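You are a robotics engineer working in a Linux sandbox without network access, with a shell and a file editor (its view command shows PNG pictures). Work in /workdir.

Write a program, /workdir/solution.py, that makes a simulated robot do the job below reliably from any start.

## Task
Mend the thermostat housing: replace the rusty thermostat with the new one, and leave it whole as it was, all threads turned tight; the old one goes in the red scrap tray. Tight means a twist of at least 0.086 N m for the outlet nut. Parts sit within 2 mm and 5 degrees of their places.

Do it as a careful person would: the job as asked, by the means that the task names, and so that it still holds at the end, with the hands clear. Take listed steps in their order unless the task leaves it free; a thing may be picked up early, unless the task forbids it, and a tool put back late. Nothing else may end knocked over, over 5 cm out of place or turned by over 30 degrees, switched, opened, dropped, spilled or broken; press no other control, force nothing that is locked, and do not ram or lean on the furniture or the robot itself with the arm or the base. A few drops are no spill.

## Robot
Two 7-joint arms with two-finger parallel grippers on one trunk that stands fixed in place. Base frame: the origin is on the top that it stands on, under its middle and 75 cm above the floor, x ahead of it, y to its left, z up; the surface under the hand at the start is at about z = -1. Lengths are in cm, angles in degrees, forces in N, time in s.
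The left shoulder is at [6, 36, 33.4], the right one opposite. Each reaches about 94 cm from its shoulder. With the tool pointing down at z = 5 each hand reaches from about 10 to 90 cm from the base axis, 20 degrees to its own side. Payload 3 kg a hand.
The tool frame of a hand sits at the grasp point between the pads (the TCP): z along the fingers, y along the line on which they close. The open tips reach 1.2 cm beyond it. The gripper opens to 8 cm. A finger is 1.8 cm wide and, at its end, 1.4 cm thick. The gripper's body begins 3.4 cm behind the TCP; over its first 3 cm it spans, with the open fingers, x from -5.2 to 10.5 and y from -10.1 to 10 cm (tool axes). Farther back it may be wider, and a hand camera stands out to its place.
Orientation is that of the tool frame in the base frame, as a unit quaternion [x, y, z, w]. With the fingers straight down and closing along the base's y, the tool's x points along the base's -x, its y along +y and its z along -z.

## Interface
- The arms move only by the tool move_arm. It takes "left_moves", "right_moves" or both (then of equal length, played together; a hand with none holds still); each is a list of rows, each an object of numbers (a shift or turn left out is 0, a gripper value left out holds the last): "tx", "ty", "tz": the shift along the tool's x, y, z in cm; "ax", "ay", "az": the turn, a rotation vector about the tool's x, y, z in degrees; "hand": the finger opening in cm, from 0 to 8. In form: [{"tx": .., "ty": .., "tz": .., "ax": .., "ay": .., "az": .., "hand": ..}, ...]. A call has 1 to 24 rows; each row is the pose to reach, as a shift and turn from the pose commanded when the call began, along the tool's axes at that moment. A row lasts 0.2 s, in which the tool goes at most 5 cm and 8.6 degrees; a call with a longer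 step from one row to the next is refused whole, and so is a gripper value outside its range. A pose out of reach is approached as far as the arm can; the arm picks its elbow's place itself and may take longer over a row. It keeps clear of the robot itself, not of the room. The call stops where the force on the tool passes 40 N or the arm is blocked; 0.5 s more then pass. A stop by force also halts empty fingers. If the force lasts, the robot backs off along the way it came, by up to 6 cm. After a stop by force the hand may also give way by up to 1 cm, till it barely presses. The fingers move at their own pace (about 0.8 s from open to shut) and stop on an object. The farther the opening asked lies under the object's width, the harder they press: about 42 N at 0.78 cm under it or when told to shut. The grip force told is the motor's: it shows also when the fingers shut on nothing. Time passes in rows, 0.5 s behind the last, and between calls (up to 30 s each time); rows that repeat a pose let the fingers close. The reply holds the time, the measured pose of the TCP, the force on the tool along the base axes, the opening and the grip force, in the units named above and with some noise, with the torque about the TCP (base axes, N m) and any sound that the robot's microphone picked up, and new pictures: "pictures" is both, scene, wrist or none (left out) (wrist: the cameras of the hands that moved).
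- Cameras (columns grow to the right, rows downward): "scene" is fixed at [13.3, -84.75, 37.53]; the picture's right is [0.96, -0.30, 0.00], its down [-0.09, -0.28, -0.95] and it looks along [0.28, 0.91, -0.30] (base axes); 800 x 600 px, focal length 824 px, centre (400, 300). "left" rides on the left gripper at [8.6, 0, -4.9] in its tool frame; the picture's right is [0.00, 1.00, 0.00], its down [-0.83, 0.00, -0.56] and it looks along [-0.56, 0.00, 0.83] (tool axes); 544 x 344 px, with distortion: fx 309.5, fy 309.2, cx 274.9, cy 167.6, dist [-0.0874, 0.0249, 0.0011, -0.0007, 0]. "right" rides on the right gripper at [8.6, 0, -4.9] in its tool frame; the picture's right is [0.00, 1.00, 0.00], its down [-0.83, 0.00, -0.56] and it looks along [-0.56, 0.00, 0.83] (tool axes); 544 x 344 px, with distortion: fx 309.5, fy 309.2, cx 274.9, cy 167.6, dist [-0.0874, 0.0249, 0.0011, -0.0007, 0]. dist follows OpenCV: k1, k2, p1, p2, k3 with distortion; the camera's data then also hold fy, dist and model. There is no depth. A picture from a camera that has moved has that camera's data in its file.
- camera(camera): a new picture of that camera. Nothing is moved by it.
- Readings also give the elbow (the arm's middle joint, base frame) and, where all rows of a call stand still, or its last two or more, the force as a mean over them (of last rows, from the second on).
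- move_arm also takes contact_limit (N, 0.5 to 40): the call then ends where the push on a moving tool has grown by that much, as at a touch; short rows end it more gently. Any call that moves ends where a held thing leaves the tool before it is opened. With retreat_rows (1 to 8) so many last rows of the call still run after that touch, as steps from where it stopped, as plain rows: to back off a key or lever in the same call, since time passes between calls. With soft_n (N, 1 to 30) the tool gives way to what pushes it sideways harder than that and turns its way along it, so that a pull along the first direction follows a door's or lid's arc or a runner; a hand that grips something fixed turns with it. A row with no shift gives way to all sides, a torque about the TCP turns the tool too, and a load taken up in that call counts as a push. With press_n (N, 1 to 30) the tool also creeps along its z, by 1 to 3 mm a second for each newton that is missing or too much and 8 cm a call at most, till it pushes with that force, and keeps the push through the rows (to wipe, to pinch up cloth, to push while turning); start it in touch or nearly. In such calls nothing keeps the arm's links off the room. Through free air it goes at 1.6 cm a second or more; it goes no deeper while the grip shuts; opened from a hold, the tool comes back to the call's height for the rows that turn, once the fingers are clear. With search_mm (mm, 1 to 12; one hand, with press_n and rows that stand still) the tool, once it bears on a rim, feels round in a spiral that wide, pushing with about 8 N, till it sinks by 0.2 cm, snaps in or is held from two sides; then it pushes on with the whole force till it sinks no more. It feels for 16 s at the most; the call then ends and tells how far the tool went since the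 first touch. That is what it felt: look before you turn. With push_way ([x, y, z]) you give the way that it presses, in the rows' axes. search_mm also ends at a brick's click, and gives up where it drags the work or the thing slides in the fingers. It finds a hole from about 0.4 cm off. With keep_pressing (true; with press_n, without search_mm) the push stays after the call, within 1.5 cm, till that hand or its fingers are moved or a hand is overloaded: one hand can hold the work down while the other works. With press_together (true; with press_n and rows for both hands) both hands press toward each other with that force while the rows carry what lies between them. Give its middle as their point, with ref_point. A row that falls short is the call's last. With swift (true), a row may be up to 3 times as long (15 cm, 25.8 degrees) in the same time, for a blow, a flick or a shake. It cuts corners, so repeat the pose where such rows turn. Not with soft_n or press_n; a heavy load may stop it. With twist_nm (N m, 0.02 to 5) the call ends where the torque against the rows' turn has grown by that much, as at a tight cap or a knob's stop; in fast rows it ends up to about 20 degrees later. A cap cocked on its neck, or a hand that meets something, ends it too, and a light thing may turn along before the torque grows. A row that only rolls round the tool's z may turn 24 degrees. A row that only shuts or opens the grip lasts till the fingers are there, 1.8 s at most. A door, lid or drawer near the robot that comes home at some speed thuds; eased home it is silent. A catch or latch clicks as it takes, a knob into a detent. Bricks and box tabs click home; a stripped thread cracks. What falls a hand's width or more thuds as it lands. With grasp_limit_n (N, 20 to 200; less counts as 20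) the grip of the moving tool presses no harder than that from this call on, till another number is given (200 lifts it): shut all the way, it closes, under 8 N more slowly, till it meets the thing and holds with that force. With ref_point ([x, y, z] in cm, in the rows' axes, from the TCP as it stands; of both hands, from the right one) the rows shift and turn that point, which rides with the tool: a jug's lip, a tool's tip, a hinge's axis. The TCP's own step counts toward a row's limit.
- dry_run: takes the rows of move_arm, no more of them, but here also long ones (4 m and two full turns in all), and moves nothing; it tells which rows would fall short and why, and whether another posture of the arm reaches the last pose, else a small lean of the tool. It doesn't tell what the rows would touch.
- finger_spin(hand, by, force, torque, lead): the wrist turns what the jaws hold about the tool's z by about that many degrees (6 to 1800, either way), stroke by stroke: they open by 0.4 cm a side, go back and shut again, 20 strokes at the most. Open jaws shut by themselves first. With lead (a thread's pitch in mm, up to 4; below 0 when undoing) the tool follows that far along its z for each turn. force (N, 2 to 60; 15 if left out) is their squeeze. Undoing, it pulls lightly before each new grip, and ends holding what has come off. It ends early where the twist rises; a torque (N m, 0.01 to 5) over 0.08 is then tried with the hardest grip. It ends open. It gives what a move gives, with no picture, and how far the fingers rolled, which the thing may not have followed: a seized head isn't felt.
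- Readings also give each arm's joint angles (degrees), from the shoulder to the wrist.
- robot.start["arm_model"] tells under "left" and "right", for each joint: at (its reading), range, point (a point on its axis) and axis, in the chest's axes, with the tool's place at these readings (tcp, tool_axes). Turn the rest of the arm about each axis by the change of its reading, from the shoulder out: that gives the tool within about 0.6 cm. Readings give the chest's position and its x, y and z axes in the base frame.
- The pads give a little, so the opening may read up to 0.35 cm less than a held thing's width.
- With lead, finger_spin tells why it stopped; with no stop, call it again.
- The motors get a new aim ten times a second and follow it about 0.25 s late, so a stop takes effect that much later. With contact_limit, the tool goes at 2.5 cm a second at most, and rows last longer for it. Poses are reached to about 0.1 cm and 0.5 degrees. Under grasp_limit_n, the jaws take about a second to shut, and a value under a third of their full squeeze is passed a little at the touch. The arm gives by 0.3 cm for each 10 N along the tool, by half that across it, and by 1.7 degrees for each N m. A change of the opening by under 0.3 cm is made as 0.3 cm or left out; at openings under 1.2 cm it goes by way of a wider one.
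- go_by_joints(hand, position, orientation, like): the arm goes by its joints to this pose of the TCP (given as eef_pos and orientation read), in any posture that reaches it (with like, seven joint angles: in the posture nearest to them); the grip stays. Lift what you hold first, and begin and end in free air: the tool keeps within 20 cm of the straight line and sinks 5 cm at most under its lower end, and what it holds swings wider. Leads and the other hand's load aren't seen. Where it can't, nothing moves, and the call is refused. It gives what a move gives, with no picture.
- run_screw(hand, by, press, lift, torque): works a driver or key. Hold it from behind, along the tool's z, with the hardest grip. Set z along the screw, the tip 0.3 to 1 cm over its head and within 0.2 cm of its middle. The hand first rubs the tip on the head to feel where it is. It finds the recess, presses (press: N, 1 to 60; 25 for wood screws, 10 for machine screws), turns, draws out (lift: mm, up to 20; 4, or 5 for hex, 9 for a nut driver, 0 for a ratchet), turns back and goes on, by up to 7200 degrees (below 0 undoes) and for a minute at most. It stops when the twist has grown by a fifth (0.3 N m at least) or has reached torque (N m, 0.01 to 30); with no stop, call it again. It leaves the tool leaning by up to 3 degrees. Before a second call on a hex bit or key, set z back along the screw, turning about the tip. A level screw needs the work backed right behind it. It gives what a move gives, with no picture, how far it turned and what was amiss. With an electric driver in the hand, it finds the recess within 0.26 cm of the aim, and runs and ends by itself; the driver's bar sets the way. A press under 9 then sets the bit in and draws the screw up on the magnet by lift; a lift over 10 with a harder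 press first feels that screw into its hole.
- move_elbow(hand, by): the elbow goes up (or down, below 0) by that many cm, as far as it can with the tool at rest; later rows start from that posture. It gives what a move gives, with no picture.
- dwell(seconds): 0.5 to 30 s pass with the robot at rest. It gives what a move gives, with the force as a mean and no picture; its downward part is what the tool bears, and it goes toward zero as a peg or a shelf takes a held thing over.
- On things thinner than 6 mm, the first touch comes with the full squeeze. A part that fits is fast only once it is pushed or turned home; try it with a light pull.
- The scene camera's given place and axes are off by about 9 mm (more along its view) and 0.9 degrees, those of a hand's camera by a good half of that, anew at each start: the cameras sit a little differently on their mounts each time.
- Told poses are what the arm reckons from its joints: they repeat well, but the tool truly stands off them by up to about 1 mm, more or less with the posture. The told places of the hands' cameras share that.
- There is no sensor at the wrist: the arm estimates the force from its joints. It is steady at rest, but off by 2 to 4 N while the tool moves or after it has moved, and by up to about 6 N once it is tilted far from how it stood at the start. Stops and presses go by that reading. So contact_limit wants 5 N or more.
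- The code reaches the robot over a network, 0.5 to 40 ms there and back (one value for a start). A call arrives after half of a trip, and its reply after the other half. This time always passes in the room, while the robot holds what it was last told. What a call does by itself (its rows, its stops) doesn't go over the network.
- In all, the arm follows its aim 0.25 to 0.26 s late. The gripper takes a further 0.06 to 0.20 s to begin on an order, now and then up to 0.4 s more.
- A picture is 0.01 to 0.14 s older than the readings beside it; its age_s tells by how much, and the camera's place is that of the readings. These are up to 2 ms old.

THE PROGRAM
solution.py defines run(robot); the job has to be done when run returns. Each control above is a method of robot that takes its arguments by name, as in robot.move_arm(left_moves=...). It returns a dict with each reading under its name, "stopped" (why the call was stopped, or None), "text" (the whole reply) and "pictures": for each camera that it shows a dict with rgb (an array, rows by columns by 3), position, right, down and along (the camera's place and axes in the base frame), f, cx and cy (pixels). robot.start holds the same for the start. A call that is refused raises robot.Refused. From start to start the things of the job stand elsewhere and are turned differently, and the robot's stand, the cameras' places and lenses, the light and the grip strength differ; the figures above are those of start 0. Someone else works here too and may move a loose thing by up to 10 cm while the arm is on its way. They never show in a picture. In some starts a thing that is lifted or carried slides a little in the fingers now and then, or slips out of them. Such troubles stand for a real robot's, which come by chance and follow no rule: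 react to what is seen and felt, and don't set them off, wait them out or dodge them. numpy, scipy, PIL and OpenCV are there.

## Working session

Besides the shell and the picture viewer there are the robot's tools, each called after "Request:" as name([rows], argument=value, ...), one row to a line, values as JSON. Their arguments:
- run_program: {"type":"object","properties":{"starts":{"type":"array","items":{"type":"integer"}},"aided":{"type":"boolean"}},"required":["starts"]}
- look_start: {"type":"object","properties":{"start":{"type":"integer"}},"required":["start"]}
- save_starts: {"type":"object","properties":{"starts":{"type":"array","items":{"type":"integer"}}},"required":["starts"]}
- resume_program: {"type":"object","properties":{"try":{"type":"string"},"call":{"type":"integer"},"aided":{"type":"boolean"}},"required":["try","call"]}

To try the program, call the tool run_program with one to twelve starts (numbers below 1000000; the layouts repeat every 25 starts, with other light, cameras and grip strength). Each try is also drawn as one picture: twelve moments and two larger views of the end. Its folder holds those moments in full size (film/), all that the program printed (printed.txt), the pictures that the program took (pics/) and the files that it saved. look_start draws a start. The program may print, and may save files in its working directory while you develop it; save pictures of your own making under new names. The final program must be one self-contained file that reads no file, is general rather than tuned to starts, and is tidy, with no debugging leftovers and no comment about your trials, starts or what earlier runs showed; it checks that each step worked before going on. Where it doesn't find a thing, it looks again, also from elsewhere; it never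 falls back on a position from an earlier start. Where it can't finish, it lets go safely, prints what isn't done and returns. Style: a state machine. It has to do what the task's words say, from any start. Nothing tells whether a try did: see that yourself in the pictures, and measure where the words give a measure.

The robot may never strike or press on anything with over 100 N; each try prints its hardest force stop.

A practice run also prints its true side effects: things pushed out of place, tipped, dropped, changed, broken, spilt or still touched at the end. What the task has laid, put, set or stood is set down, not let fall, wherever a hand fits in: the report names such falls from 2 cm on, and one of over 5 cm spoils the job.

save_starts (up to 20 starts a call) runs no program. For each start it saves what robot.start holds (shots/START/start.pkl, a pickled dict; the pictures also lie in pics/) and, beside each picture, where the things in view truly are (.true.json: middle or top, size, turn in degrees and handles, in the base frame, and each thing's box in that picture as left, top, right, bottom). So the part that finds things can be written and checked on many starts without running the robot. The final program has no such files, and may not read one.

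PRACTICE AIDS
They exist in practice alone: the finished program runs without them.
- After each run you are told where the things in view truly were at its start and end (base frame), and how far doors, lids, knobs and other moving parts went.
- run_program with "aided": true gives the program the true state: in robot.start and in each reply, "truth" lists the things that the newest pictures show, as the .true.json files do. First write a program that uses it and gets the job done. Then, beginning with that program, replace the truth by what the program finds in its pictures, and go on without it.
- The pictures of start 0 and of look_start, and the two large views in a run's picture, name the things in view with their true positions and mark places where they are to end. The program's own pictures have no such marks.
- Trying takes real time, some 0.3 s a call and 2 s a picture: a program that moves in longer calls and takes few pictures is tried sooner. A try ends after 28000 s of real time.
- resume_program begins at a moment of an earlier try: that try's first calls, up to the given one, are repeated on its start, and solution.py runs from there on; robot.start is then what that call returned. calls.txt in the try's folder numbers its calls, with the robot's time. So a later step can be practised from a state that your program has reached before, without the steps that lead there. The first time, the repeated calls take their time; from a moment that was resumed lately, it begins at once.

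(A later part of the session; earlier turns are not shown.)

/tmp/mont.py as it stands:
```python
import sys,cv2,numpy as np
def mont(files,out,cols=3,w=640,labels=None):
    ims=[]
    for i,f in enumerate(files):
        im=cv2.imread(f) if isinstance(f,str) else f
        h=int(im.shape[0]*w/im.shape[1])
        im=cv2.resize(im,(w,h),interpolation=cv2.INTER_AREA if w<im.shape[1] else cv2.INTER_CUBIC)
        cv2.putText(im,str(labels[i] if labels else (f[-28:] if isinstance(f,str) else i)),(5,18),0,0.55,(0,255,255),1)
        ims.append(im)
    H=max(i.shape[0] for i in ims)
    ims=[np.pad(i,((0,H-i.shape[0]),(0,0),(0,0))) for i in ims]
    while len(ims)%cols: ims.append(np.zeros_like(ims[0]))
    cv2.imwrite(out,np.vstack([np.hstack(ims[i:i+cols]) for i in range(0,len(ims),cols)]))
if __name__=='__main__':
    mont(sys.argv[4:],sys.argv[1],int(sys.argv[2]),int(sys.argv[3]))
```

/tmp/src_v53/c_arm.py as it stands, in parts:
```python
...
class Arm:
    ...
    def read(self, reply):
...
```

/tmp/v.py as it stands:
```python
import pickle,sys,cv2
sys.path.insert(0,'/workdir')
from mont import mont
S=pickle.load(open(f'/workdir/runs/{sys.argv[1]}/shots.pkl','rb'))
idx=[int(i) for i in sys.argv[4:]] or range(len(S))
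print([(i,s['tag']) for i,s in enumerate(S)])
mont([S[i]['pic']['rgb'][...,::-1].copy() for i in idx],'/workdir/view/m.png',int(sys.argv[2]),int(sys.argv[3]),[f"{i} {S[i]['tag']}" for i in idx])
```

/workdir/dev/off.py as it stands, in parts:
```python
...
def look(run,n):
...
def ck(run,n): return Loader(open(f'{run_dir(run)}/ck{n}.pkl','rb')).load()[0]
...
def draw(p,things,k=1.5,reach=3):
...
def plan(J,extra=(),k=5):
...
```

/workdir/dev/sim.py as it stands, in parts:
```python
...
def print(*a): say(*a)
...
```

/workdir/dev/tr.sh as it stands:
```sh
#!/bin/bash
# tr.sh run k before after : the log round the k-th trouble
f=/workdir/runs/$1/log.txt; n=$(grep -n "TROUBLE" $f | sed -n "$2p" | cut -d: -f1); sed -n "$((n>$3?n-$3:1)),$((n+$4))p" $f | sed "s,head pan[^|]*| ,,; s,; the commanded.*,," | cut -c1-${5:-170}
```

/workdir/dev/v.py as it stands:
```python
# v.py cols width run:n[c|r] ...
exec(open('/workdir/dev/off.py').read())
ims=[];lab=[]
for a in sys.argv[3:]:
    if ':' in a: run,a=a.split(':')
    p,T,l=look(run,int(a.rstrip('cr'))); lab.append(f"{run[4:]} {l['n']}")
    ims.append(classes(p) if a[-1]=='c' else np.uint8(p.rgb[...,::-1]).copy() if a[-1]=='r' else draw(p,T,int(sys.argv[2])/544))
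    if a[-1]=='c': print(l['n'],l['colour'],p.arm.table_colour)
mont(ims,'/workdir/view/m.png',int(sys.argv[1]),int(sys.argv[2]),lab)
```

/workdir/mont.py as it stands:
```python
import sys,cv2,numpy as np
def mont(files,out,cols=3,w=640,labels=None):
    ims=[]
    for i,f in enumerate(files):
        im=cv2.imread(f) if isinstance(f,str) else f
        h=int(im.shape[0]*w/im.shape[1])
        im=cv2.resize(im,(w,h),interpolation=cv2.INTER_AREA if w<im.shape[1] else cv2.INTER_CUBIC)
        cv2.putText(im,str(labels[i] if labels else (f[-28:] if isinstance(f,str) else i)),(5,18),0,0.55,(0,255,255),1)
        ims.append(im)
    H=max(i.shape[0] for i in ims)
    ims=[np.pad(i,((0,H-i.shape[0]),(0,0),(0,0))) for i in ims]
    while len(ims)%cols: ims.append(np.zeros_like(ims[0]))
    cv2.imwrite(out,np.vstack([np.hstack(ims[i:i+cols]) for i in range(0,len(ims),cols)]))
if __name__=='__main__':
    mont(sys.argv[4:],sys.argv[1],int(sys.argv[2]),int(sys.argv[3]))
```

View /workdir/runs/052_start622/film.png

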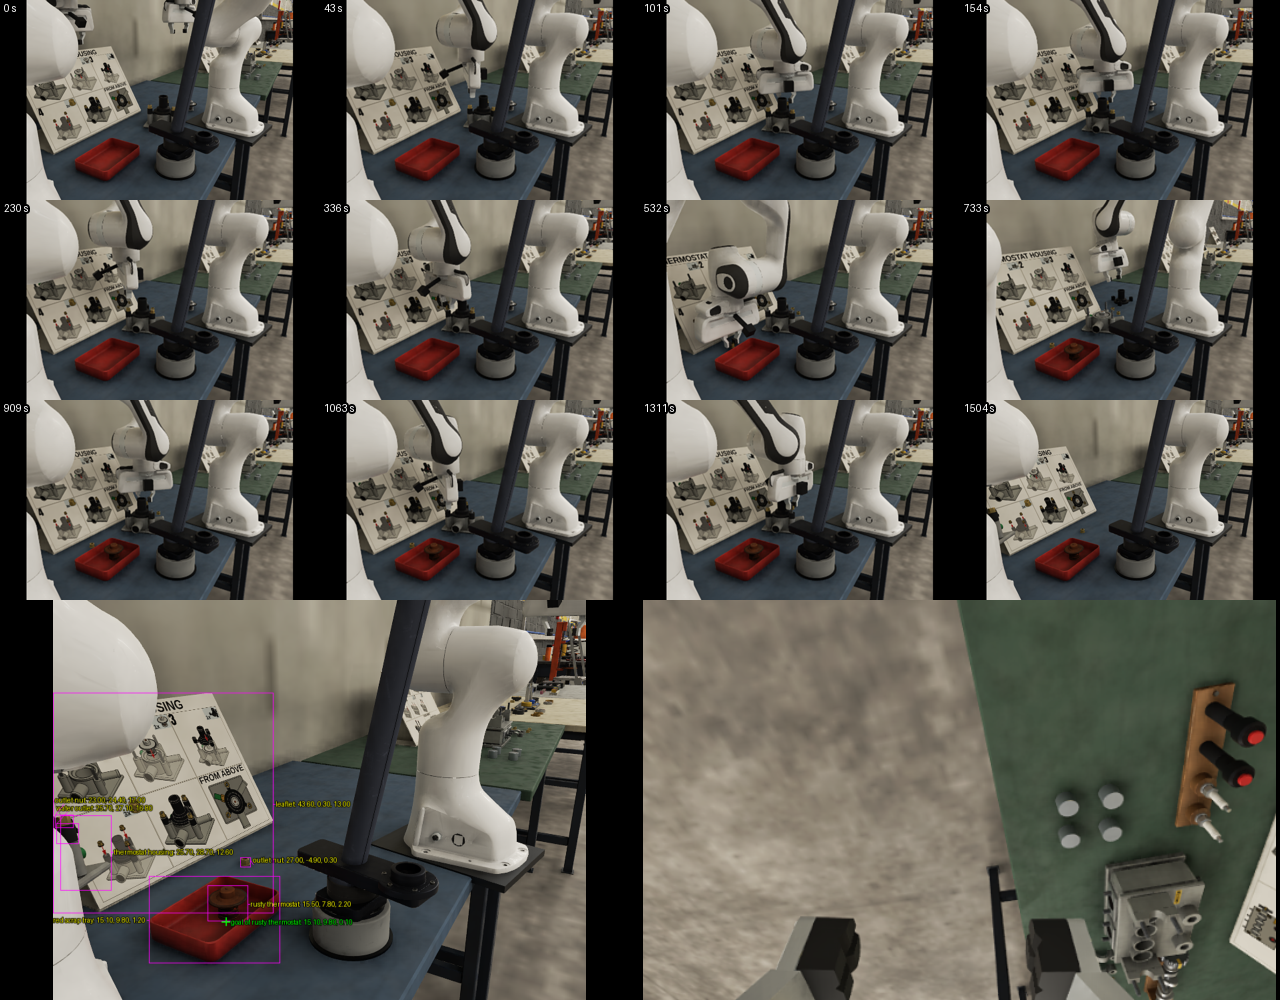

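```bash
cd /workdir && dev/tr.sh 052_start622 4 36 62 190; grep "spot" runs/052_start622/log.txt | head -5
```

```text
 193    397   wrench_nut 30 None 22/-3 22/-2 22/-3  hyaw []
 198    424   sees housing True 0.9 [ 24.26 -12.01  -0.17] -61.74 
 203    450   sees housing True 0.89 [ 24.32 -12.02  -0.17] -61.64 
 208    479   sees housing True 0.91 [ 24.32 -12.04  -0.17] -61.65 
 213    506   sees housing True 0.91 [ 24.38 -11.94  -0.17] -61.52 
 217    511   go [ 0.    0.   -0.02] F [-1.8  0.8 -2. ] 1.25
 218    512   go [-0.01  0.02 -0.03] F [-2.7  0.1  0.3] 1.25
 220    513   grasp nut 1.25 37.0 [0.15 0.   1.52] F [-2.7  0.   0.1]
 222    514   check_hold nut 0.74 gap 1.25 fit [ 0.15 -0.    1.46] [0. 0. 0.] hold [0.15 0.   1.52]  
 226    525   approach left [26.15  8.   13.55  0.   -0.11] cost l23 l36 q [ -7. -24.  72. 163.  44.  33.  24.]
 227    525   check_hold nut 1.0 gap 1.22 fit [ 0.15 -0.    1.63] [ 0. -0.  0.] hold [0.15 0.   1.52]  
 229    530   check_hold nut 0.95 gap 1.22 fit [ 0.15 -0.    1.65] [-0.  0. -0.] hold [0.15 0.   1.52] SLID 
 230    532   go [0.01 0.03 0.1 ] F [-1.6 -1.3 -1.3] 1.22
 234    535   sees nut True 0.96 [26.07  8.07 -0.17] -0.38 
 234    535  remove_outlet ========= cpu 13
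 237    540   approach left [ 24.38 -11.94  13.53 -41.52 -15.  ] cost l3 r2 l1 l1 r1 q [-47. -23. 123. 141.  35.  17.   6.]
 238    540   sees housing True 0.79 [ 24.32 -11.89  -0.17] -61.36 
 240    541   sees housing True 0.76 [ 24.32 -11.87  -0.17] -61.49 
 242    543   settle [ 0.02  0.06 -0.  ] [-0.06  0.35] F [ 0.5 -0.8  0.5]
 245    547   settle [-0.01 -0.02 -0.06] [ 0.05 -0.01] F [-1.   0.5  0.9]
 247    548   grasp outlet 3.2 37.2 [ 1.28 -0.    4.77] F [-1.2  0.5  1. ]
 249    550   check_hold outlet 0.95 gap 3.2 fit [ 1.23 -0.01  4.97] [-0.  -0.4 -0.4] hold [ 1.28 -0.    4.77] SLID 
 253    560      !! move_arm heard: thud | stopped in row 13 (left hand): the held thing left the tool
 253    560    TROUBLE in approach the left arm stopped: stopped in row 13 (left hand): the held thing left the tool
REMOVE_OUTLET: the left arm stopped: stopped in row 13 (left hand): the held thing left the tool
 253    560  recover ========= cpu 15
 254    561     !! move_arm stopped in row 1 (left hand): the held thing left the tool
 254    561   TROUBLE in recover the left arm stopped: stopped in row 1 (left hand): the held thing left the tool
RECOVER: the left arm stopped: stopped in row 1 (left hand): the held thing left the tool
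 254    561  recover ========= cpu 15
 256    561    TROUBLE in check_hold the outlet has slipped out of the fingers
RECOVER: the outlet has slipped out of the fingers
 256    561  recover ========= cpu 15
 258    564  search ========= cpu 15
 261    567   approach left [ 36.74 -31.15  21.83 -65.     0.  ] cost l1 q [ 56.  41.  13.  75. -10.  64.   5.]
 266    571   approach left [  41.28  -30.55   21.83 -100.      0.  ] cost l1 q [ 50.  46.  18.  69. -14.  68. -32.]
 268    572    TROUBLE in approach no hand gets there l101 l103 r2
 268    572   sees outlet True 0.82 [ 38.46 -38.63  -0.17] -117.15 
 271    574   approach left [ 36.87 -29.59  15.75 -80.     0.  ] cost l0 l1 r2 q [ 53.  43.  15.  82. -13.  57.  -8.]
 276    577   approach left [  39.47  -32.94   11.75 -100.      0.  ] cost l1 l1 r3 q [ 53.  56.  17.  66. -17.  61. -29.]
 278    578    TROUBLE in approach no hand gets there l101 l103 r2
 278    578   sees outlet True 0.78 [ 38.44 -38.64  -0.17] -117.22 
 278    578  scrap_old ========= cpu 16
 281    583   approach left [  24.32  -11.87   10.63 -121.49   15.  ] cost l2 r2 l4 l1 r2 q [ 51.  21.  21. 127. -27.  46. -30.]
 282    583   sees housing True 0.86 [ 24.31 -12.02  -0.17] -61.23 
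 284    585   sees housing True 0.87 [ 24.33 -11.99  -0.17] -61.2 
 285    586   settle [-0.04 -0.02  0.02] [0.18 0.08] F [-2.2 -1.3  0.5]
 287    588   settle [-0.03 -0.01  0.02] [0.18 0.08] F [-2.1  0.2  1.6]
 289    589   grasp rusty thermostat 1.98 38.1 [-1.16  0.    4.42] F [-2.1  0.1  1.8]
 291    591   check_hold rusty thermostat 0.96 gap 1.98 fit [-1.3   0.02  4.46] [ 0.1  0.2 -0.2] hold [-1.16  0.    4.42] SLID 
 294    596   approach left [ 15.6    8.34  13.79 -18.2   14.89] cost l20 l29 q [ 48. -16.  22. 168.  27.  40.  27.]
 295    596   check_hold rusty thermostat 0.94 gap 1.98 fit [-1.27  0.03  4.44] [-0.1  0.  -0.1] hold [-1.3   0.02  4.46]  
 295    596   sees scrap tray True 1.0 [15.19  9.76 -0.17] 102.28 
 297    598   check_hold rusty thermostat 0.93 gap 1.98 fit [-1.18  0.02  4.39] [ 0.2  0.8 -0. ] hold [-1.3   0.02  4.46] SLID 
 297    598   sees scrap tray True 0.84 [15.09  9.72 -0.17] 102.3 
 298    601   go [0.02 0.05 0.12] F [-2.1  0.8  1.3] 1.98
 302    604   sees scrap tray True 0.92 [15.14  9.73 -0.17] 102.38 
 303    604   plan_view 26 0.9180564
 303    604  fit_new ========= cpu 18
 303    604    TROUBLE in approach no hand gets there l1 r2 l12 l8 r4
 307    618   approach left [ 22.   -38.83  10.63  21.46  52.  ] cost l4 r2 l1 r2 l4 r2 l12 l8 r4 q [59. 61. 15. 65. 44. 65. 65.]
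 308    618   sees new thermostat True 1.0 [ 22.09 -38.8   -0.17] 0.78 
 310    620   sees new thermostat True 1.0 [ 22.07 -38.79  -0.17] 0.42 
 311    621   settle [ 0.01  0.05 -0.06] [-0.01  0.05] F [-3.8  0.6 -2.2]
 314    624   settle [-0.01 -0.03 -0.04] [-0.01  0.05] F [-4.  -0.1 -2.1]
 316    625   grasp new thermostat 1.98 36.7 [-3.59 -0.    2.81] F [-4.2  0.1 -1.9]
 318    626   check_hold new thermostat 0.9 gap 1.98 fit [-3.75  0.02  2.7 ] [-0.1 -3.8  0.2] hold [-3.59 -0.    2.81] SLID 
 322    638   approach left [ 21.04  28.87  13.84 -59.77  55.86] cost l18 l20 q [ 37.  -5.   5. 164. -15.  76.  -7.]
 323    638   check_hold new thermostat 0.77 gap 1.98 fit [-3.75  0.02  2.59] [-0.1 -2.4  0.1] hold [-3.75  0.02  2.7 ] SLID 
 325    642   check_hold new thermostat 0.88 gap 1.98 fit [-3.77  0.01  2.56] [ 0.  -0.9 -0.1] hold [-3.75  0.02  2.59]  
 326    644   go [-0.09  0.01  0.18] F [-1.3  2.1  3.3] 1.98
 330    647   sees new thermostat True 0.99 [20.73 29.27 -0.17] -59.3 
 330    647    take_up right
 342    673   approach right [ 20.73  29.27  10.63 120.7  -15.  ] cost l1 r2 l1 l5 r6 l2 r6 q [ 61.  36.  16. 108.   4.  27. -51.]
 342    673     take_up right
 348    682    approach right [18.54 16.82 23.83 80.    0.  ] cost r12 r1 l3 r13 r1 q [ 65.   6.  12. 126.  -2.  48.  -2.]
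 350    683    sees new thermostat True 0.92 [20.36 29.09 -0.17] -58.84 
 353    689    approach right [ 25.59  23.49  17.83 130.     0.  ] cost r1 r1 l2 q [ 72.  24.  -0. 110.   0.  47. -58.]
 355    690    sees new thermostat True 0.9 [20.48 29.25 -0.17] -58.86 
 358    693    approach right [ 33.38  29.27  23.83 180.     0.  ] cost r3 r2 l2 q [  61.   34.    8.   85.   -5.   62. -110.]
 360    694    sees new thermostat True 0.75 [20.67 29.36 -0.17] -58.77 
 360    694   calibrate 0.78 [ 0.65 -0.38 -0.35] [-0.31  0.05 -0.07] [20.42 29.36 -0.17] 
 364    702   approach right [ 20.42  29.36   6.43 121.03 -15.  ] cost r10 r7 l6 q [ 70.  40.   8. 107.  15.  24. -59.]
 365    702   sees new thermostat True 0.95 [20.41 29.22 -0.17] -58.83 
 367    703   sees new thermostat True 0.98 [20.4  29.21 -0.17] -58.84 
 369    705   settle [-0.03 -0.01 -0.05] [0.07 0.15] F [-0.1 -0.6  0.4]
 371    707   settle [-0.03  0.   -0.01] [0.07 0.15] F [-0.7 -1.   0.5]
 373    708   grasp new thermostat 1.98 36.8 [1.26 0.   4.37] F [-1.  -1.1  0.5]
 375    709   check_hold new thermostat 0.83 gap 1.98 fit [1.17 0.03 4.48] [-0.   0.4 -0.3] hold [1.26 0.   4.37] SLID 
 378    716   approach right [ 24.36 -11.93  13.78 218.54 -15.36] cost r25 r23 q [  42.  -12.   10.  163.    8.   44. -173.]
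 379    716   check_hold new thermostat 1.0 gap 1.98 fit [1.18 0.02 4.52] [-0.   0.2 -0.2] hold [1.17 0.03 4.48]  
 379    716   sees housing True 0.72 [ 24.24 -11.86  -0.17] -61.05 
 381    718   check_hold new thermostat 0.63 gap 1.98 fit [1.09 0.02 4.53] [-0.4 -0.3 -0.3] hold [1.17 0.03 4.48]  
 381    718   sees housing True 0.62 [ 24.13 -11.84  -0.17] -60.92 
 384    721   settle [-0.02  0.01 -0.03] [ 0.23 -0.16] F [-0.8  0.3 -1. ]
 385    723   go [ 0.04 -0.02  0.07] F [-0.5  0.   3.8] 1.98
 386    723   check_hold new thermostat 0.94 gap 1.98 fit [ 1.12 -0.    4.53] [-0.4 -0.2 -0. ] hold [1.17 0.03 4.48]  
 390    726    sees housing True 0.61 [ 24.12 -11.86  -0.17] -60.57 
 390    726   sits new thermostat True 0.76 [-0.09 -0.06 -0.11] 0.17 
  14     17   spot housing 0.42 [ 20.17 -18.74  -0.96] -62.92 0.0 
  14     17   spot scrap tray 0.58 [15.29 10.29 -1.21] 101.98 0.0 
  14     17   spot leaflet 0.49 [33.41 -2.68 -1.11] 8.95 0.0 
  14     17   spot new thermostat 0.54 [ 22.   -38.83  -0.88] 1.46 0.0 
 901   1381    spot housing 0.47 [ 14.54 -15.68  -0.17] -26.55 0.0 
```

```bash
cd /workdir && f=runs/052_start622/log.txt; n=$(grep -n "has not caught" $f | head -1 | cut -d: -f1); sed -n "$((n-32)),$((n+62))p" $f | sed "s,head pan[^|]*| ,,; s,; the commanded.*,,; s,  *, ,g" | cut -c1-170
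```

```text
 794 1275 grasp nut 1.22 36.7 [-0.52 0. 1.68] F [-3.6 -0.8 1.5]
 796 1276 check_hold nut 1.0 gap 1.22 fit [-0.52 0. 1.68] [ 0. -0. 0.] hold [-0.52 0. 1.68] 
 799 1279 approach left [ 26.03 1.06 11.03 -120. 15.03] cost l15 l30 q [ 1. 12. 60. 148. -37. 40. -28.]
 800 1279 check_hold nut 0.94 gap 1.22 fit [-0.53 0. 1.73] [-0. 0. 0.] hold [-0.52 0. 1.68] 
 802 1283 check_hold nut 0.84 gap 1.22 fit [-0.52 0. 1.7 ] [-0. -0. 0.] hold [-0.52 0. 1.68] 
 803 1286 go [-0.06 0.06 0.15] F [-1.8 0.1 3.3] 1.22
 807 1289 sees nut True 0.93 [25.97 1.04 -0.17] -119.91 
 810 1291 approach left [ 25.97 1.04 13.53 -119.91 0. ] cost l3 r229 l10 l17 r13 q [ -1. -4. 63. 156. 7. 27. -65.]
 811 1291 sees nut True 0.97 [26.01 1.09 -0.17] -119.96 
 813 1296 sees nut True 0.93 [25.92 1.06 -0.17] -119.65 
 814 1297 settle [-0.02 0. 0.03] [-0.44 0.07] F [-3.1 -0.9 -0.3]
 816 1300 settle [-0.04 0.02 0.03] [0.07 0.07] F [-1.9 -3.4 -0.6]
 818 1300 grasp nut 1.25 36.7 [-0.02 0. 1.53] F [-2. -3.4 -0.5]
 820 1301 check_hold nut 0.9 gap 1.25 fit [-0.02 0. 1.5 ] [ 0. -0. -0.] hold [-0.02 0. 1.53] 
 823 1305 approach left [ 19.38 -11.83 13.56 -173.94 0.07] cost l9 l23 q [ 10. 24. 62. 136. -36. 38. -74.]
 824 1305 check_hold nut 0.9 gap 1.25 fit [-0.02 0. 1.59] [-0. -0. 0.] hold [-0.02 0. 1.53] 
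 824 1305 sees housing True 0.78 [ 24.37 -12.01 -0.17] -61.87 
 826 1307 check_hold nut 0.84 gap 1.25 fit [-0.02 0. 1.55] [-0. 0. 0.] hold [-0.02 0. 1.53] 
 826 1307 sees housing True 0.79 [ 24.38 -12.04 -0.17] -62.03 
 835 1314 settle [ 0.03 -0.03 -0.01] [-0.13 -0.06] F [-2.4 -1.2 1.2]
 836 1316 go [ 0. -0.06 0.31] F [-2.6 2.3 9.3] 1.25
 838 1317 check_hold nut 0.96 gap 1.25 fit [-0.02 0. 1.56] [-0. -0. 0.] hold [-0.02 0. 1.53] 
 838 1317 sees housing True 0.8 [ 24.37 -12.07 -0.17] -61.55 
 847 1324 settle [0.07 0.06 0.02] [-0.14 -0.17] F [-1.3 -1.3 -0.9]
 848 1326 go [0.06 0.04 0.34] F [-4.2 1.4 8.8] 1.22
 850 1327 check_hold nut 1.0 gap 1.22 fit [-0.02 0. 1.77] [ 0. -0. 0.] hold [-0.02 0. 1.53] SLID 
 850 1327 sees housing True 0.8 [ 24.37 -12.03 -0.17] -61.89 
 858 1333 settle [-0.02 0. 0.01] [ 0.2 -0.17] F [-1.8 -0.7 -0.3]
 859 1335 go [-0.03 0.04 0.09] F [-0.2 -0.4 1.7] 1.22
 860 1335 check_hold nut 0.79 gap 1.22 fit [-0.02 0. 1.76] [-0. -0. -0.] hold [-0.02 0. 1.77] 
 862 1338 go [-0.03 -0.06 -0.13] F [-2.8 -1.8 -6.6] 1.22
 863 1339 go [-0.04 -0.02 -0.02] F [-3.1 -0.5 -2.6] 1.22
 863 1339 TROUBLE in fit_nut a nut has not caught its thread
FIT_NUT: a nut has not caught its thread
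 863 1339 recover ========= cpu 41
 865 1339 check_hold nut 0.96 gap 1.22 fit [-0.02 0. 1.73] [0. 0. 0.] hold [-0.02 0. 1.77] 
 868 1345 approach left [ 9. -16.99 13.81 -120. 0.07] cost l16 l31 q [ 37. 23. 49. 130. -28. 38. -14.]
 869 1345 check_hold nut 0.0 gap 1.22 fit [-0.02 0. 1.77] [ 0. -0. 0.] hold [-0.02 0. 1.77] 
 869 1345 TROUBLE in recover something stands where the nut was to go
RECOVER: something stands where the nut was to go
 869 1345 recover ========= cpu 42
 871 1346 check_hold nut 0.0 gap 1.22 fit [-0.02 0. 1.77] [ 0. -0. 0.] hold [-0.02 0. 1.77] 
 874 1351 approach left [ 26. 0.01 13.81 -120. 0.07] cost l23 l34 q [ 8. -1. 54. 154. 2. 27. -60.]
 875 1351 check_hold nut 0.77 gap 1.22 fit [-0.02 0.01 1.82] [-0. -0. -0.] hold [-0.02 0. 1.77] 
 877 1356 check_hold nut 0.82 gap 1.22 fit [-0.02 0.01 1.83] [-0. 0. 0.] hold [-0.02 0. 1.77] 
 878 1358 go [-0.06 0.04 0.43] F [-5. 2. 12.6] 1.22
 879 1359 go [-0.05 0.03 0.43] F [-4.7 1.9 12.6] 1.22
 883 1363 sees nut True 1.0 [25.8 -0.26 -0.16] -119.77 
 883 1363 fit_nut ========= cpu 42
 886 1366 approach left [ 25.8 -0.26 13.53 -119.77 0. ] cost l2 r4 l3 r229 l14 l14 r13 q [ 1. -0. 61. 154. 1. 27. -59.]
 887 1366 sees nut True 0.97 [25.84 -0.24 -0.16] -119.88 
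 889 1371 sees nut True 0.93 [25.78 -0.31 -0.16] -119.34 
 891 1372 settle [-0. -0.03 0.03] [-0.25 0.12] F [-1.6 -0.9 -1.6]
 893 1374 settle [-0. -0. 0.03] [-0.25 0.12] F [-2.8 -1.4 -0.3]
 895 1376 grasp nut 1.25 37.4 [0.08 0.01 1.52] F [-2.9 -1.3 -0.1]
 897 1376 check_hold nut 0.95 gap 1.25 fit [0.08 0.01 1.53] [ 0. -0. -0.] hold [0.08 0.01 1.52] 
 900 1381 approach left [ 19.3 -11.89 13.56 -173.89 0.11] cost l9 l23 q [ 13. 22. 59. 136. -33. 37. -76.]
 901 1381 check_hold nut 0.65 gap 1.25 fit [0.08 0.01 1.55] [-0. -0. -0.] hold [0.08 0.01 1.52] 
 901 1381 spot housing 0.47 [ 14.54 -15.68 -0.17] -26.55 0.0 
 901 1381 sees housing True 0.89 [ 14.54 -15.67 -0.17] -26.58 
 901 1381 TROUBLE in approach no hand gets there l146 l159
FIT_NUT: no hand gets there
 901 1381 recover ========= cpu 43
 903 1382 check_hold nut 0.9 gap 1.25 fit [0.08 0.01 1.55] [ 0. -0. -0.] hold [0.08 0.01 1.52] 
 906 1388 approach left [27.08 -5.01 13.56 0. 0.11] cost l9 l20 q [ 28. 8. 34. 145. -8. 29. 68.]
 907 1388 check_hold nut 0.92 gap 1.22 fit [0.07 0. 1.71] [ 0. -0. -0.] hold [0.08 0.01 1.52] SLID 
 909 1394 check_hold nut 1.0 gap 1.22 fit [0.07 0. 1.71] [ 0. 0. -0.] hold [0.07 0. 1.71] 
 910 1396 go [-0.02 -0.01 0.2 ] F [-2.6 0.9 6.4] 1.22
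 914 1399 sees nut True 0.93 [27.03 -5. -0.16] -0.1 
 914 1399 fit_nut ========= cpu 44
 917 1404 approach left [ 14.54 -15.67 13.53 33.42 15. ] cost l12 r229 l6 r6 l3 r2 l1 l1 r8 q [ 38. 17. 39. 136. 8. 26. 103.]
 918 1404 sees housing True 0.91 [ 14.56 -15.64 -0.17] -26.55 
 920 1405 sees housing True 0.91 [ 14.57 -15.66 -0.17] -26.53 
 921 1406 settle [-0.05 -0.01 0.03] [0.03 0.14] F [-2.8 -1.4 -1. ]
 923 1409 settle [-0.01 0. 0.04] [0.03 0.14] F [-1.4 -0.3 -1. ]
 925 1411 grasp housing 3.23 37.2 [-2.67 -0. 9.88] F [-1.4 -0.6 -1.1]
 927 1412 check_hold housing 0.92 gap 3.23 fit [-2.7 -0.02 9.85] [ 0.2 -0.3 0.2] hold [-2.67 -0. 9.88] 
 930 1418 approach left [ 38. -38. 11.64 33.32 15.11] cost l10 l17 q [54. 70. 22. 42. -6. 68. 98.]
 931 1418 check_hold housing 0.9 gap 3.23 fit [-2.67 -0.01 9.86] [ 0.1 -0.3 0.2] hold [-2.67 -0. 9.88] 
 933 1420 check_hold housing 0.91 gap 3.23 fit [-2.67 -0.01 9.85] [ 0.1 -0.3 0.2] hold [-2.67 -0. 9.88] 
 934 1423 go [-0.07 -0.09 0.15] F [-2.7 -0.8 -2.7] 3.23
 938 1426 sees housing True 0.91 [ 37.94 -38.08 -0.17] -26.58 
 938 1426 TROUBLE in approach no hand gets there l104 r229 l8 l1 r4
 938 1426 TROUBLE in approach no hand gets there l1 r1 l104 r229 l1 r1 l8 l1 r4
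 938 1426 TROUBLE in approach no hand gets there l104 r229 l8 l1 r4
FIT_NUT: no hand gets there
 938 1426 recover ========= cpu 51
 940 1434 make_way ========= cpu 51
 940 1434 take_up left
 947 1449 approach left [ 37.94 -38.08 13.53 -246.58 30. ] cost l5 r4 l4 r2 l0 l3 r2 l3 l3 q [ 47. 53. 23. 82. -40. 21. -156.]
 948 1449 sees housing True 0.88 [ 37.82 -38.09 -0.17] -26.63 
 950 1450 sees housing True 0.89 [ 37.82 -38.1 -0.17] -26.62 
 953 1453 settle [-0.03 0.02 0.01] [ 0.14 -0.17] F [-2.3 -1.8 1.8]
 955 1456 settle [ 0.04 0.03 -0. ] [ 0.1 -0.2] F [-2.2 -0.2 0.2]
 957 1457 grasp housing 3.17 37.1 [-5.1 -0. 8.93] F [-2.1 -0.2 0.1]
```

```bash
cd /workdir && f=runs/052_start622/log.txt; awk '$1>=957 || !($1+0)' $f | sed -n '8,50p' | sed "s,head pan[^|]*| ,,; s,; the commanded.*,,; s,  *, ,g" | cut -c1-150 | grep -v "check_hold\|recover ==\|^[A-Z]"; export OMP_NUM_THREADS=1 OPENBLAS_NUM_THREADS=1; ls runs/052_start622/ | tr '\n' ' '; cat > /tmp/t2.py <<'EOF'
exec(open('/workdir/dev/off.py').read())
ims=[]
for n in (826,860,869,871):
    p,T,l=look('052_start622',n); ims.append(draw(p,T,1.0)); print(n,l['colour'])
P=[cv2.resize(plan(ck('052_start622',n)),(544,374)) for n in (863,914)]
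cv2.imwrite('/workdir/view/m.png',np.vstack([np.hstack(ims[:2]),np.hstack(ims[2:]),np.hstack(P)]))
EOF
python /tmp/t2.py
```

```text
 957 1457 grasp housing 3.17 37.1 [-5.1 -0. 8.93] F [-2.1 -0.2 0.1]
 959 1458 take_up left
 967 1479 approach left [ 43. -37.99 18.63 63.52 29.8 ] cost l105 l18 l5 l19 q [ 59. 55. 1. 61. 32. 52. 105.]
 968 1479 TROUBLE in make_way something stands where the housing was to go
 973 1483 approach left [ 42.69 -35.27 12.03 60. 15. ] cost l121 l5 l21 q [ 64. 58. -6. 61. 22. 54. 109.]
 974 1483 TROUBLE in recover something stands where the housing was to go
 976 1484 take_up left
 982 1497 approach left [27.01 28. 18.63 0. 29.8 ] cost l121 l53 l23 l8 l23 q [ 32. -27. -19. 166. -0. 67. 17.]
 983 1497 TROUBLE in recover something stands where the housing was to go
 985 1498 TROUBLE in approach no hand gets there l121 l109 l115
 987 1499 TROUBLE in approach no hand gets there l121 l109 l115
 989 1500 TROUBLE in approach no hand gets there l121 l109 l115
 991 1501 TROUBLE in approach no hand gets there l121 l109 l115
 993 1502 TROUBLE in approach no hand gets there l121 l109 l115
calls.txt ck0.pkl ck116.pkl ck14.pkl ck174.pkl ck234.pkl ck253.pkl ck254.pkl ck256.pkl ck258.pkl ck278.pkl ck303.pkl ck33.pkl ck390.pkl ck427.pkl ck466.pkl ck606.pkl ck643.pkl ck783.pkl ck863.pkl ck869.pkl ck883.pkl ck901.pkl ck914.pkl ck938.pkl ck940.pkl ck968.pkl ck974.pkl ck983.pkl ck985.pkl ck987.pkl ck989.pkl ck991.pkl ck993.pkl ck995.pkl film film.png log.txt looks.pkl pics printed.txt solution.py 826 [-0.12  0.1   4.14]
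860 [-0.12  0.09  4.24]
869 [-0.12  0.09  4.29]
871 [-0.12  0.09  4.37]
```

View /workdir/view/m.png

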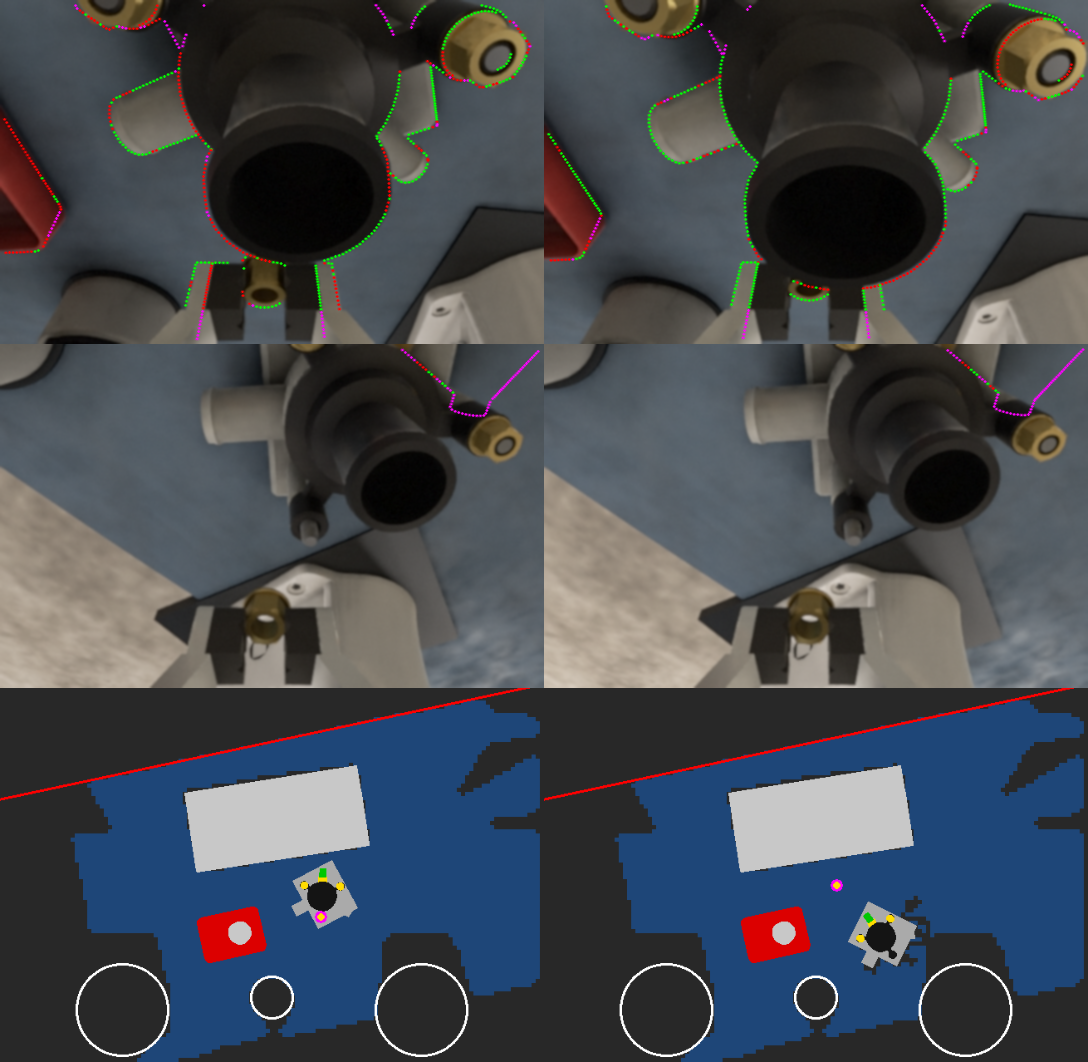

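```bash
cd /workdir && cat > /tmp/t3.py <<'EOF'
import re,glob,numpy as np
np.set_printoptions(precision=2,suppress=True,linewidth=200)
num=lambda s:[float(x) for x in re.findall(r'-?\d+\.?\d*',s)]
free,held,fit=[],[],[]
for f in sorted(glob.glob('runs/0[345]*/log.txt')):
    if f[5:8]<'039': continue
    L=open(f).read().split('\n'); st=None
    for i,l in enumerate(L[:-3]):
        if '=====' in l: st=l.split()[2]
        if ' go [' in l and ' go [' in L[i+1] and int(L[i+1].split()[0])==int(l.split()[0])+1:
            a,b=num(l),num(L[i+1]); r=[a[4],a[7],b[4],b[7]]
            if st=='undo_nut' and a[4]<0.1: (free if 'grasp' in L[i+2] else held).append(r)
            elif st=='fit_nut' and ('tighten' in L[i+2] or 'caught' in L[i+2]): fit.append(r)
for n,v in (('free',free),('held undo',held),('fit',fit)):
    v=np.array(v).reshape(-1,4); v=np.c_[v,v[:,3]-v[:,1],v[:,2]-v[:,0]]; print(n,len(v)); 
    if len(v): print(np.percentile(v,[0,5,50,95,100],0))
EOF
python /tmp/t3.py; dev/tr.sh 052_start621 1 10 8; dev/tr.sh 052_start601 1 6 14;  dev/tr.sh 052_start603 1 4 5; export OMP_NUM_THREADS=1 OPENBLAS_NUM_THREADS=1; grep -n "something" runs/052_start623/log.txt | head -1; python dev/v.py 3 440 052_start622:968 974 983 968c 974c 983c
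```

```text
free 132
[[-0.17 -3.1  -0.13 -2.5  -1.6  -0.03]
 [-0.14 -2.15 -0.1  -1.2  -0.3  -0.02]
 [-0.05 -0.8  -0.03  0.3   0.9   0.03]
 [ 0.    1.04  0.03  2.44  3.1   0.08]
 [ 0.04  3.7   0.06  5.5   5.8   0.11]]
held undo 1
[[-0.34 -7.3  -0.04  0.    7.3   0.3 ]
 [-0.34 -7.3  -0.04  0.    7.3   0.3 ]
 [-0.34 -7.3  -0.04  0.    7.3   0.3 ]
 [-0.34 -7.3  -0.04  0.    7.3   0.3 ]
 [-0.34 -7.3  -0.04  0.    7.3   0.3 ]]
fit 115
[[-0.32 -9.3  -0.06 -3.8   2.8   0.09]
 [-0.3  -8.2  -0.03 -3.1   3.91  0.14]
 [-0.24 -6.5   0.01 -0.8   5.7   0.24]
 [-0.15 -4.24  0.04  2.13  7.83  0.3 ]
 [-0.1  -2.7   0.09  4.5   8.9   0.35]]
  33     46    sees housing True 0.83 [22.48 -8.36 -0.27] -21.9 
  33     46   calibrate 0.85 [-0.23 -0.05 -0.29] [-0.37 -0.11 -0.69] [22.39 -8.22 -0.37] 
  33     46  undo_nut ========= cpu 5
  36     49   approach left [  27.05  -10.03   13.33 -201.23    0.  ] cost l2 r3 l1 q [  49.   13.   16.  136.   -7.   32. -131.]
  37     49   sees housing True 0.8 [22.38 -8.24 -0.37] -21.23 
  39     51   sees housing True 0.9 [22.37 -8.21 -0.37] -21.22 
  41     53   settle [ 0.07  0.01 -0.02] [0.12 0.25] F [-0.2  0.   1.3]
  43     55   settle [0.05 0.03 0.02] [0.12 0.25] F [-2.6 -0.1  0.8]
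  47     60    go [0.07 0.01 0.47] F [-3.9  3.5  9.4] 1.23
  48     61      !! move_arm stops so far: 1, the hardest at 44 N | stopped in row 1 (left hand): the force on the tool passed its limit at 44 N (the readings are from af
  48     61    TROUBLE in wrench_nut the left arm stopped: stopped in row 1 (left hand): the force on the tool passed its limit at 44 N (the readings are from after the s
UNDO_NUT: the left arm stopped: stopped in row 1 (left hand): the force on the tool passed its limit at 44 N (the readings are from after the stop)
  48     61  recover ========= cpu 5
  50     64  undo_nut ========= cpu 5
  53     66   approach left [  27.03  -10.02   13.33 -201.22    0.  ] cost l2 r3 l1 q [  48.   13.   17.  136.   -7.   31. -131.]
  54     66   sees housing True 0.81 [22.38 -8.19 -0.37] -20.68 
  56     68   sees housing True 0.9 [22.38 -8.2  -0.37] -20.62 
  57     69   settle [-0.01 -0.07 -0.01] [ 0.23 -0.07] F [-1.  -1.8  0.4]
  59     71   settle [-0.01 -0.03  0.01] [ 0.23 -0.07] F [-1.1 -1.   0.6]
 671   1130    go [ 0.02 -0.07  0.47] F [-1.3  6.1 11.3] 1.22
 678   1135    go [-0.01 -0.02  0.08] F [ 0.2 -1.   1.5] 1.82
 679   1136   wrench_nut -60 None 22/7 22/13 22/2 22/17 22/2 22/20  hyaw []
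 680   1136   sees housing True 0.85 [ 20.29 -11.01  -0.13] 19.35 
 683   1141    go [ 0.04 -0.05  0.47] F [-1.1  5.1 10.6] 1.22
 688   1144      !! move_arm stopped in row 1 (left hand): the held thing left the tool
 688   1144    TROUBLE in wrench_nut the left arm stopped: stopped in row 1 (left hand): the held thing left the tool
TIGHTEN_NUT: the left arm stopped: stopped in row 1 (left hand): the held thing left the tool
 688   1144  recover ========= cpu 25
 690   1146  tighten_nut ========= cpu 25
 693   1152   approach left [  16.5    -7.75   13.57 -220.65    0.  ] cost l3 l9 r128 q [  -7.   33.   79.  143.  -52.   43. -108.]
 694   1152   sees housing True 0.88 [ 19.7  -10.47  -0.13] 18.73 
 696   1155   sees housing True 0.87 [ 19.66 -10.44  -0.13] 18.78 
 697   1156   settle [ 0.06 -0.01 -0.05] [-0.   -0.04] F [0.3 0.6 0.1]
 699   1158   settle [-0.01  0.02 -0.01] [-0.   -0.04] F [1.6 1.  0.5]
 702   1160   sees housing True 0.83 [ 19.68 -10.42  -0.13] 18.85 
 705   1164    go [0.04 0.03 0.48] F [ 0.8  7.7 17.7] 1.39
 719   1175    go [ 0.05  0.03 -0.03] F [ 0.4  1.1 -0.5] 1.88
 728   1182   wrench_nut -60 0.21 35/-5 25/1 25/29 25/20 35/35 35/29 35/31 39/32 39/31 39/29 39/29 39/30 39/31 88/7 88/8 88/9 88/11 88/13 88/8 88/13 88/8  hyaw []
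 729   1182   sees housing True 0.87 [ 19.67 -10.45  -0.13] 18.82 
 731   1184    sees housing True 0.87 [ 19.71 -10.48  -0.13] 18.79 
 273    576   check_hold rusty thermostat 0.84 gap 1.98 fit [-1.13 -0.    4.38] [-0.   0.7 -0.1] hold [-1.13 -0.    4.38]  
 277    585   approach right [ 25.99  34.76  13.52 283.05  14.61] cost r32 r46 q [  30.   59.   55.   89.  -52.   46. -184.]
 278    585   check_hold rusty thermostat 0.94 gap 1.98 fit [-1.16  0.    4.36] [ 0.   0.  -0.1] hold [-1.13 -0.    4.38]  
 278    585   sees scrap tray True 0.96 [25.62 36.27 -0.3 ] 83.85 
 279    587   TROUBLE in scrap_old the right arm stopped: fell short
SCRAP_OLD: the right arm stopped: fell short
 279    587  recover ========= cpu 18
 281    588   check_hold rusty thermostat 0.9 gap 1.98 fit [-1.14 -0.01  4.31] [ 0.  -0.3  0.1] hold [-1.13 -0.    4.38]  
 282    588    dry: right hand would fall short: row 2, 3, 4, 5, 6 (row 2: the arm would meet the robot's body; short by 11.3 cm and 41.0 degrees; another posture of the 
 285    594   approach right [   4.99   11.99    8.23 -120.     14.61] cost r21 r18 q [ 41.  24.  44. 141. -73.  23. -91.]
27:  50     62   TROUBLE in undo_nut something stands where the housing was to go
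968 [-0.12  0.09  4.34] [-0.12  0.09  4.34]
974 [-0.12  0.09  4.3 ] [-0.12  0.09  4.3 ]
983 [-0.12  0.08  3.99] [-0.12  0.08  3.99]
```

View /workdir/view/m.png

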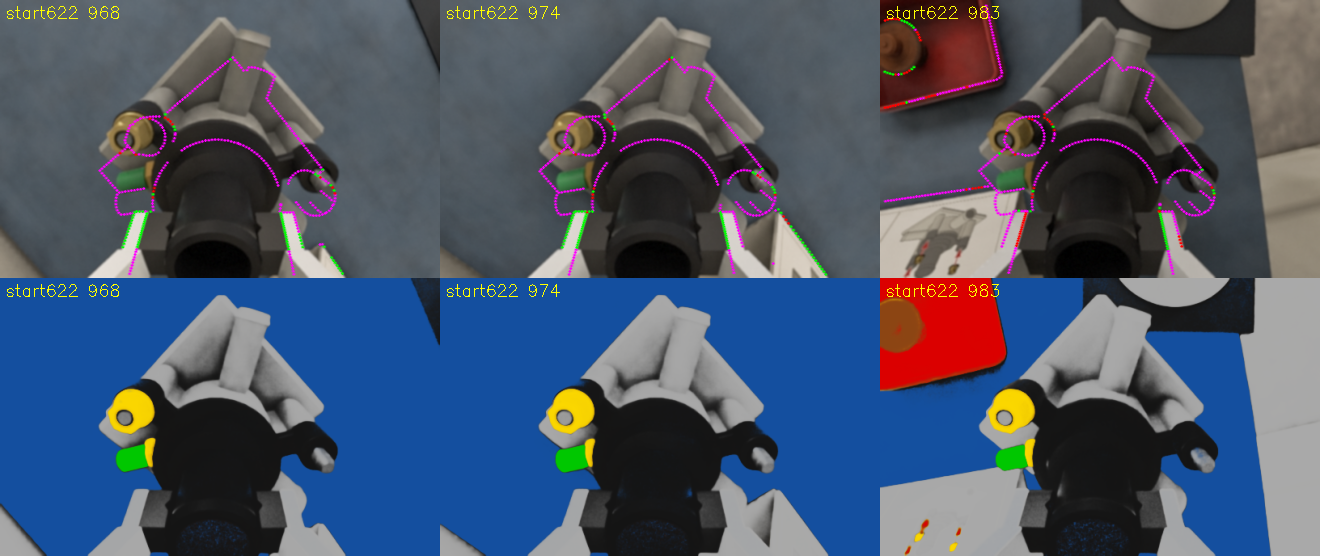

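```bash
cd /workdir && cat dev/p2.py | head -60; for d in runs/04[3-9]_* runs/050*; do echo "== $d $(grep -c wrench_nut $d/log.txt)"; grep '!!' $d/log.txt | sed "s,head pan[^|]*| ,,; s,(the readings.*,," | cut -c1-170 | head -5; done; grep -l "passed its limit" runs/0[345]*/log.txt; sed -n '46,49p' runs/052_start621/calls.txt | cut -c1-250
```

```text
def run(robot):
    global P
    P = Proxy(robot)
    a = Arm(P, 'left')
    p = a.pose.copy(); o = []
    for dz in np.arange(0.1, 1.2, 0.1):
        a.jaws(1.85); a.move(raised(p, dz)); a.jaws(0, 28); o.append(f'{a.position[2]-p[2]:.2f}:{a.gap}')
    print(*o); o = []
    a.jaws(1.85)
    for dz in np.arange(0.0, -0.55, -0.07):
        a.jaws(2.3); a.move(raised(p, dz), step=0.1); a.jaws(0, 28); o.append(f'{a.position[2]-p[2]:.2f}:{a.gap}')
        if a.gap > 1.6: break
    print(*o, p, [t['centre'] for t in robot.camera(camera='left')['truth'] if 'nut' in t['name']], [t['size'] for t in robot.camera(camera='left')['truth'] if 'nut' in t['name']])
== runs/043_start414 
== runs/044_start414 
== runs/045_start414 
== runs/046_start414 
== runs/047_start414 
== runs/048_start414 
== runs/049_start409 
== runs/050_start409 
runs/034_start211/log.txt
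runs/034_start216/log.txt
runs/034_start217/log.txt
runs/038_start300/log.txt
runs/038_start306/log.txt
runs/038_start308/log.txt
runs/042_start411/log.txt
runs/042_start414/log.txt
runs/051_start504/log.txt
runs/051_start513/log.txt
runs/052_start621/log.txt
46 58.1 s move_arm
47 60.2 s move_arm
48 61.1 s move_arm
49 62.3 s move_armgrep: runs/043_start414/log.txt: No such file or directory
grep: runs/043_start414/log.txt: No such file or directory
grep: runs/044_start414/log.txt: No such file or directory
grep: runs/044_start414/log.txt: No such file or directory
grep: runs/045_start414/log.txt: No such file or directory
grep: runs/045_start414/log.txt: No such file or directory
grep: runs/046_start414/log.txt: No such file or directory
grep: runs/046_start414/log.txt: No such file or directory
grep: runs/047_start414/log.txt: No such file or directory
grep: runs/047_start414/log.txt: No such file or directory
grep: runs/048_start414/log.txt: No such file or directory
grep: runs/048_start414/log.txt: No such file or directory
grep: runs/049_start409/log.txt: No such file or directory
grep: runs/049_start409/log.txt: No such file or directory
grep: runs/050_start409/log.txt: No such file or directory
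grep: runs/050_start409/log.txt: No such file or directory
```

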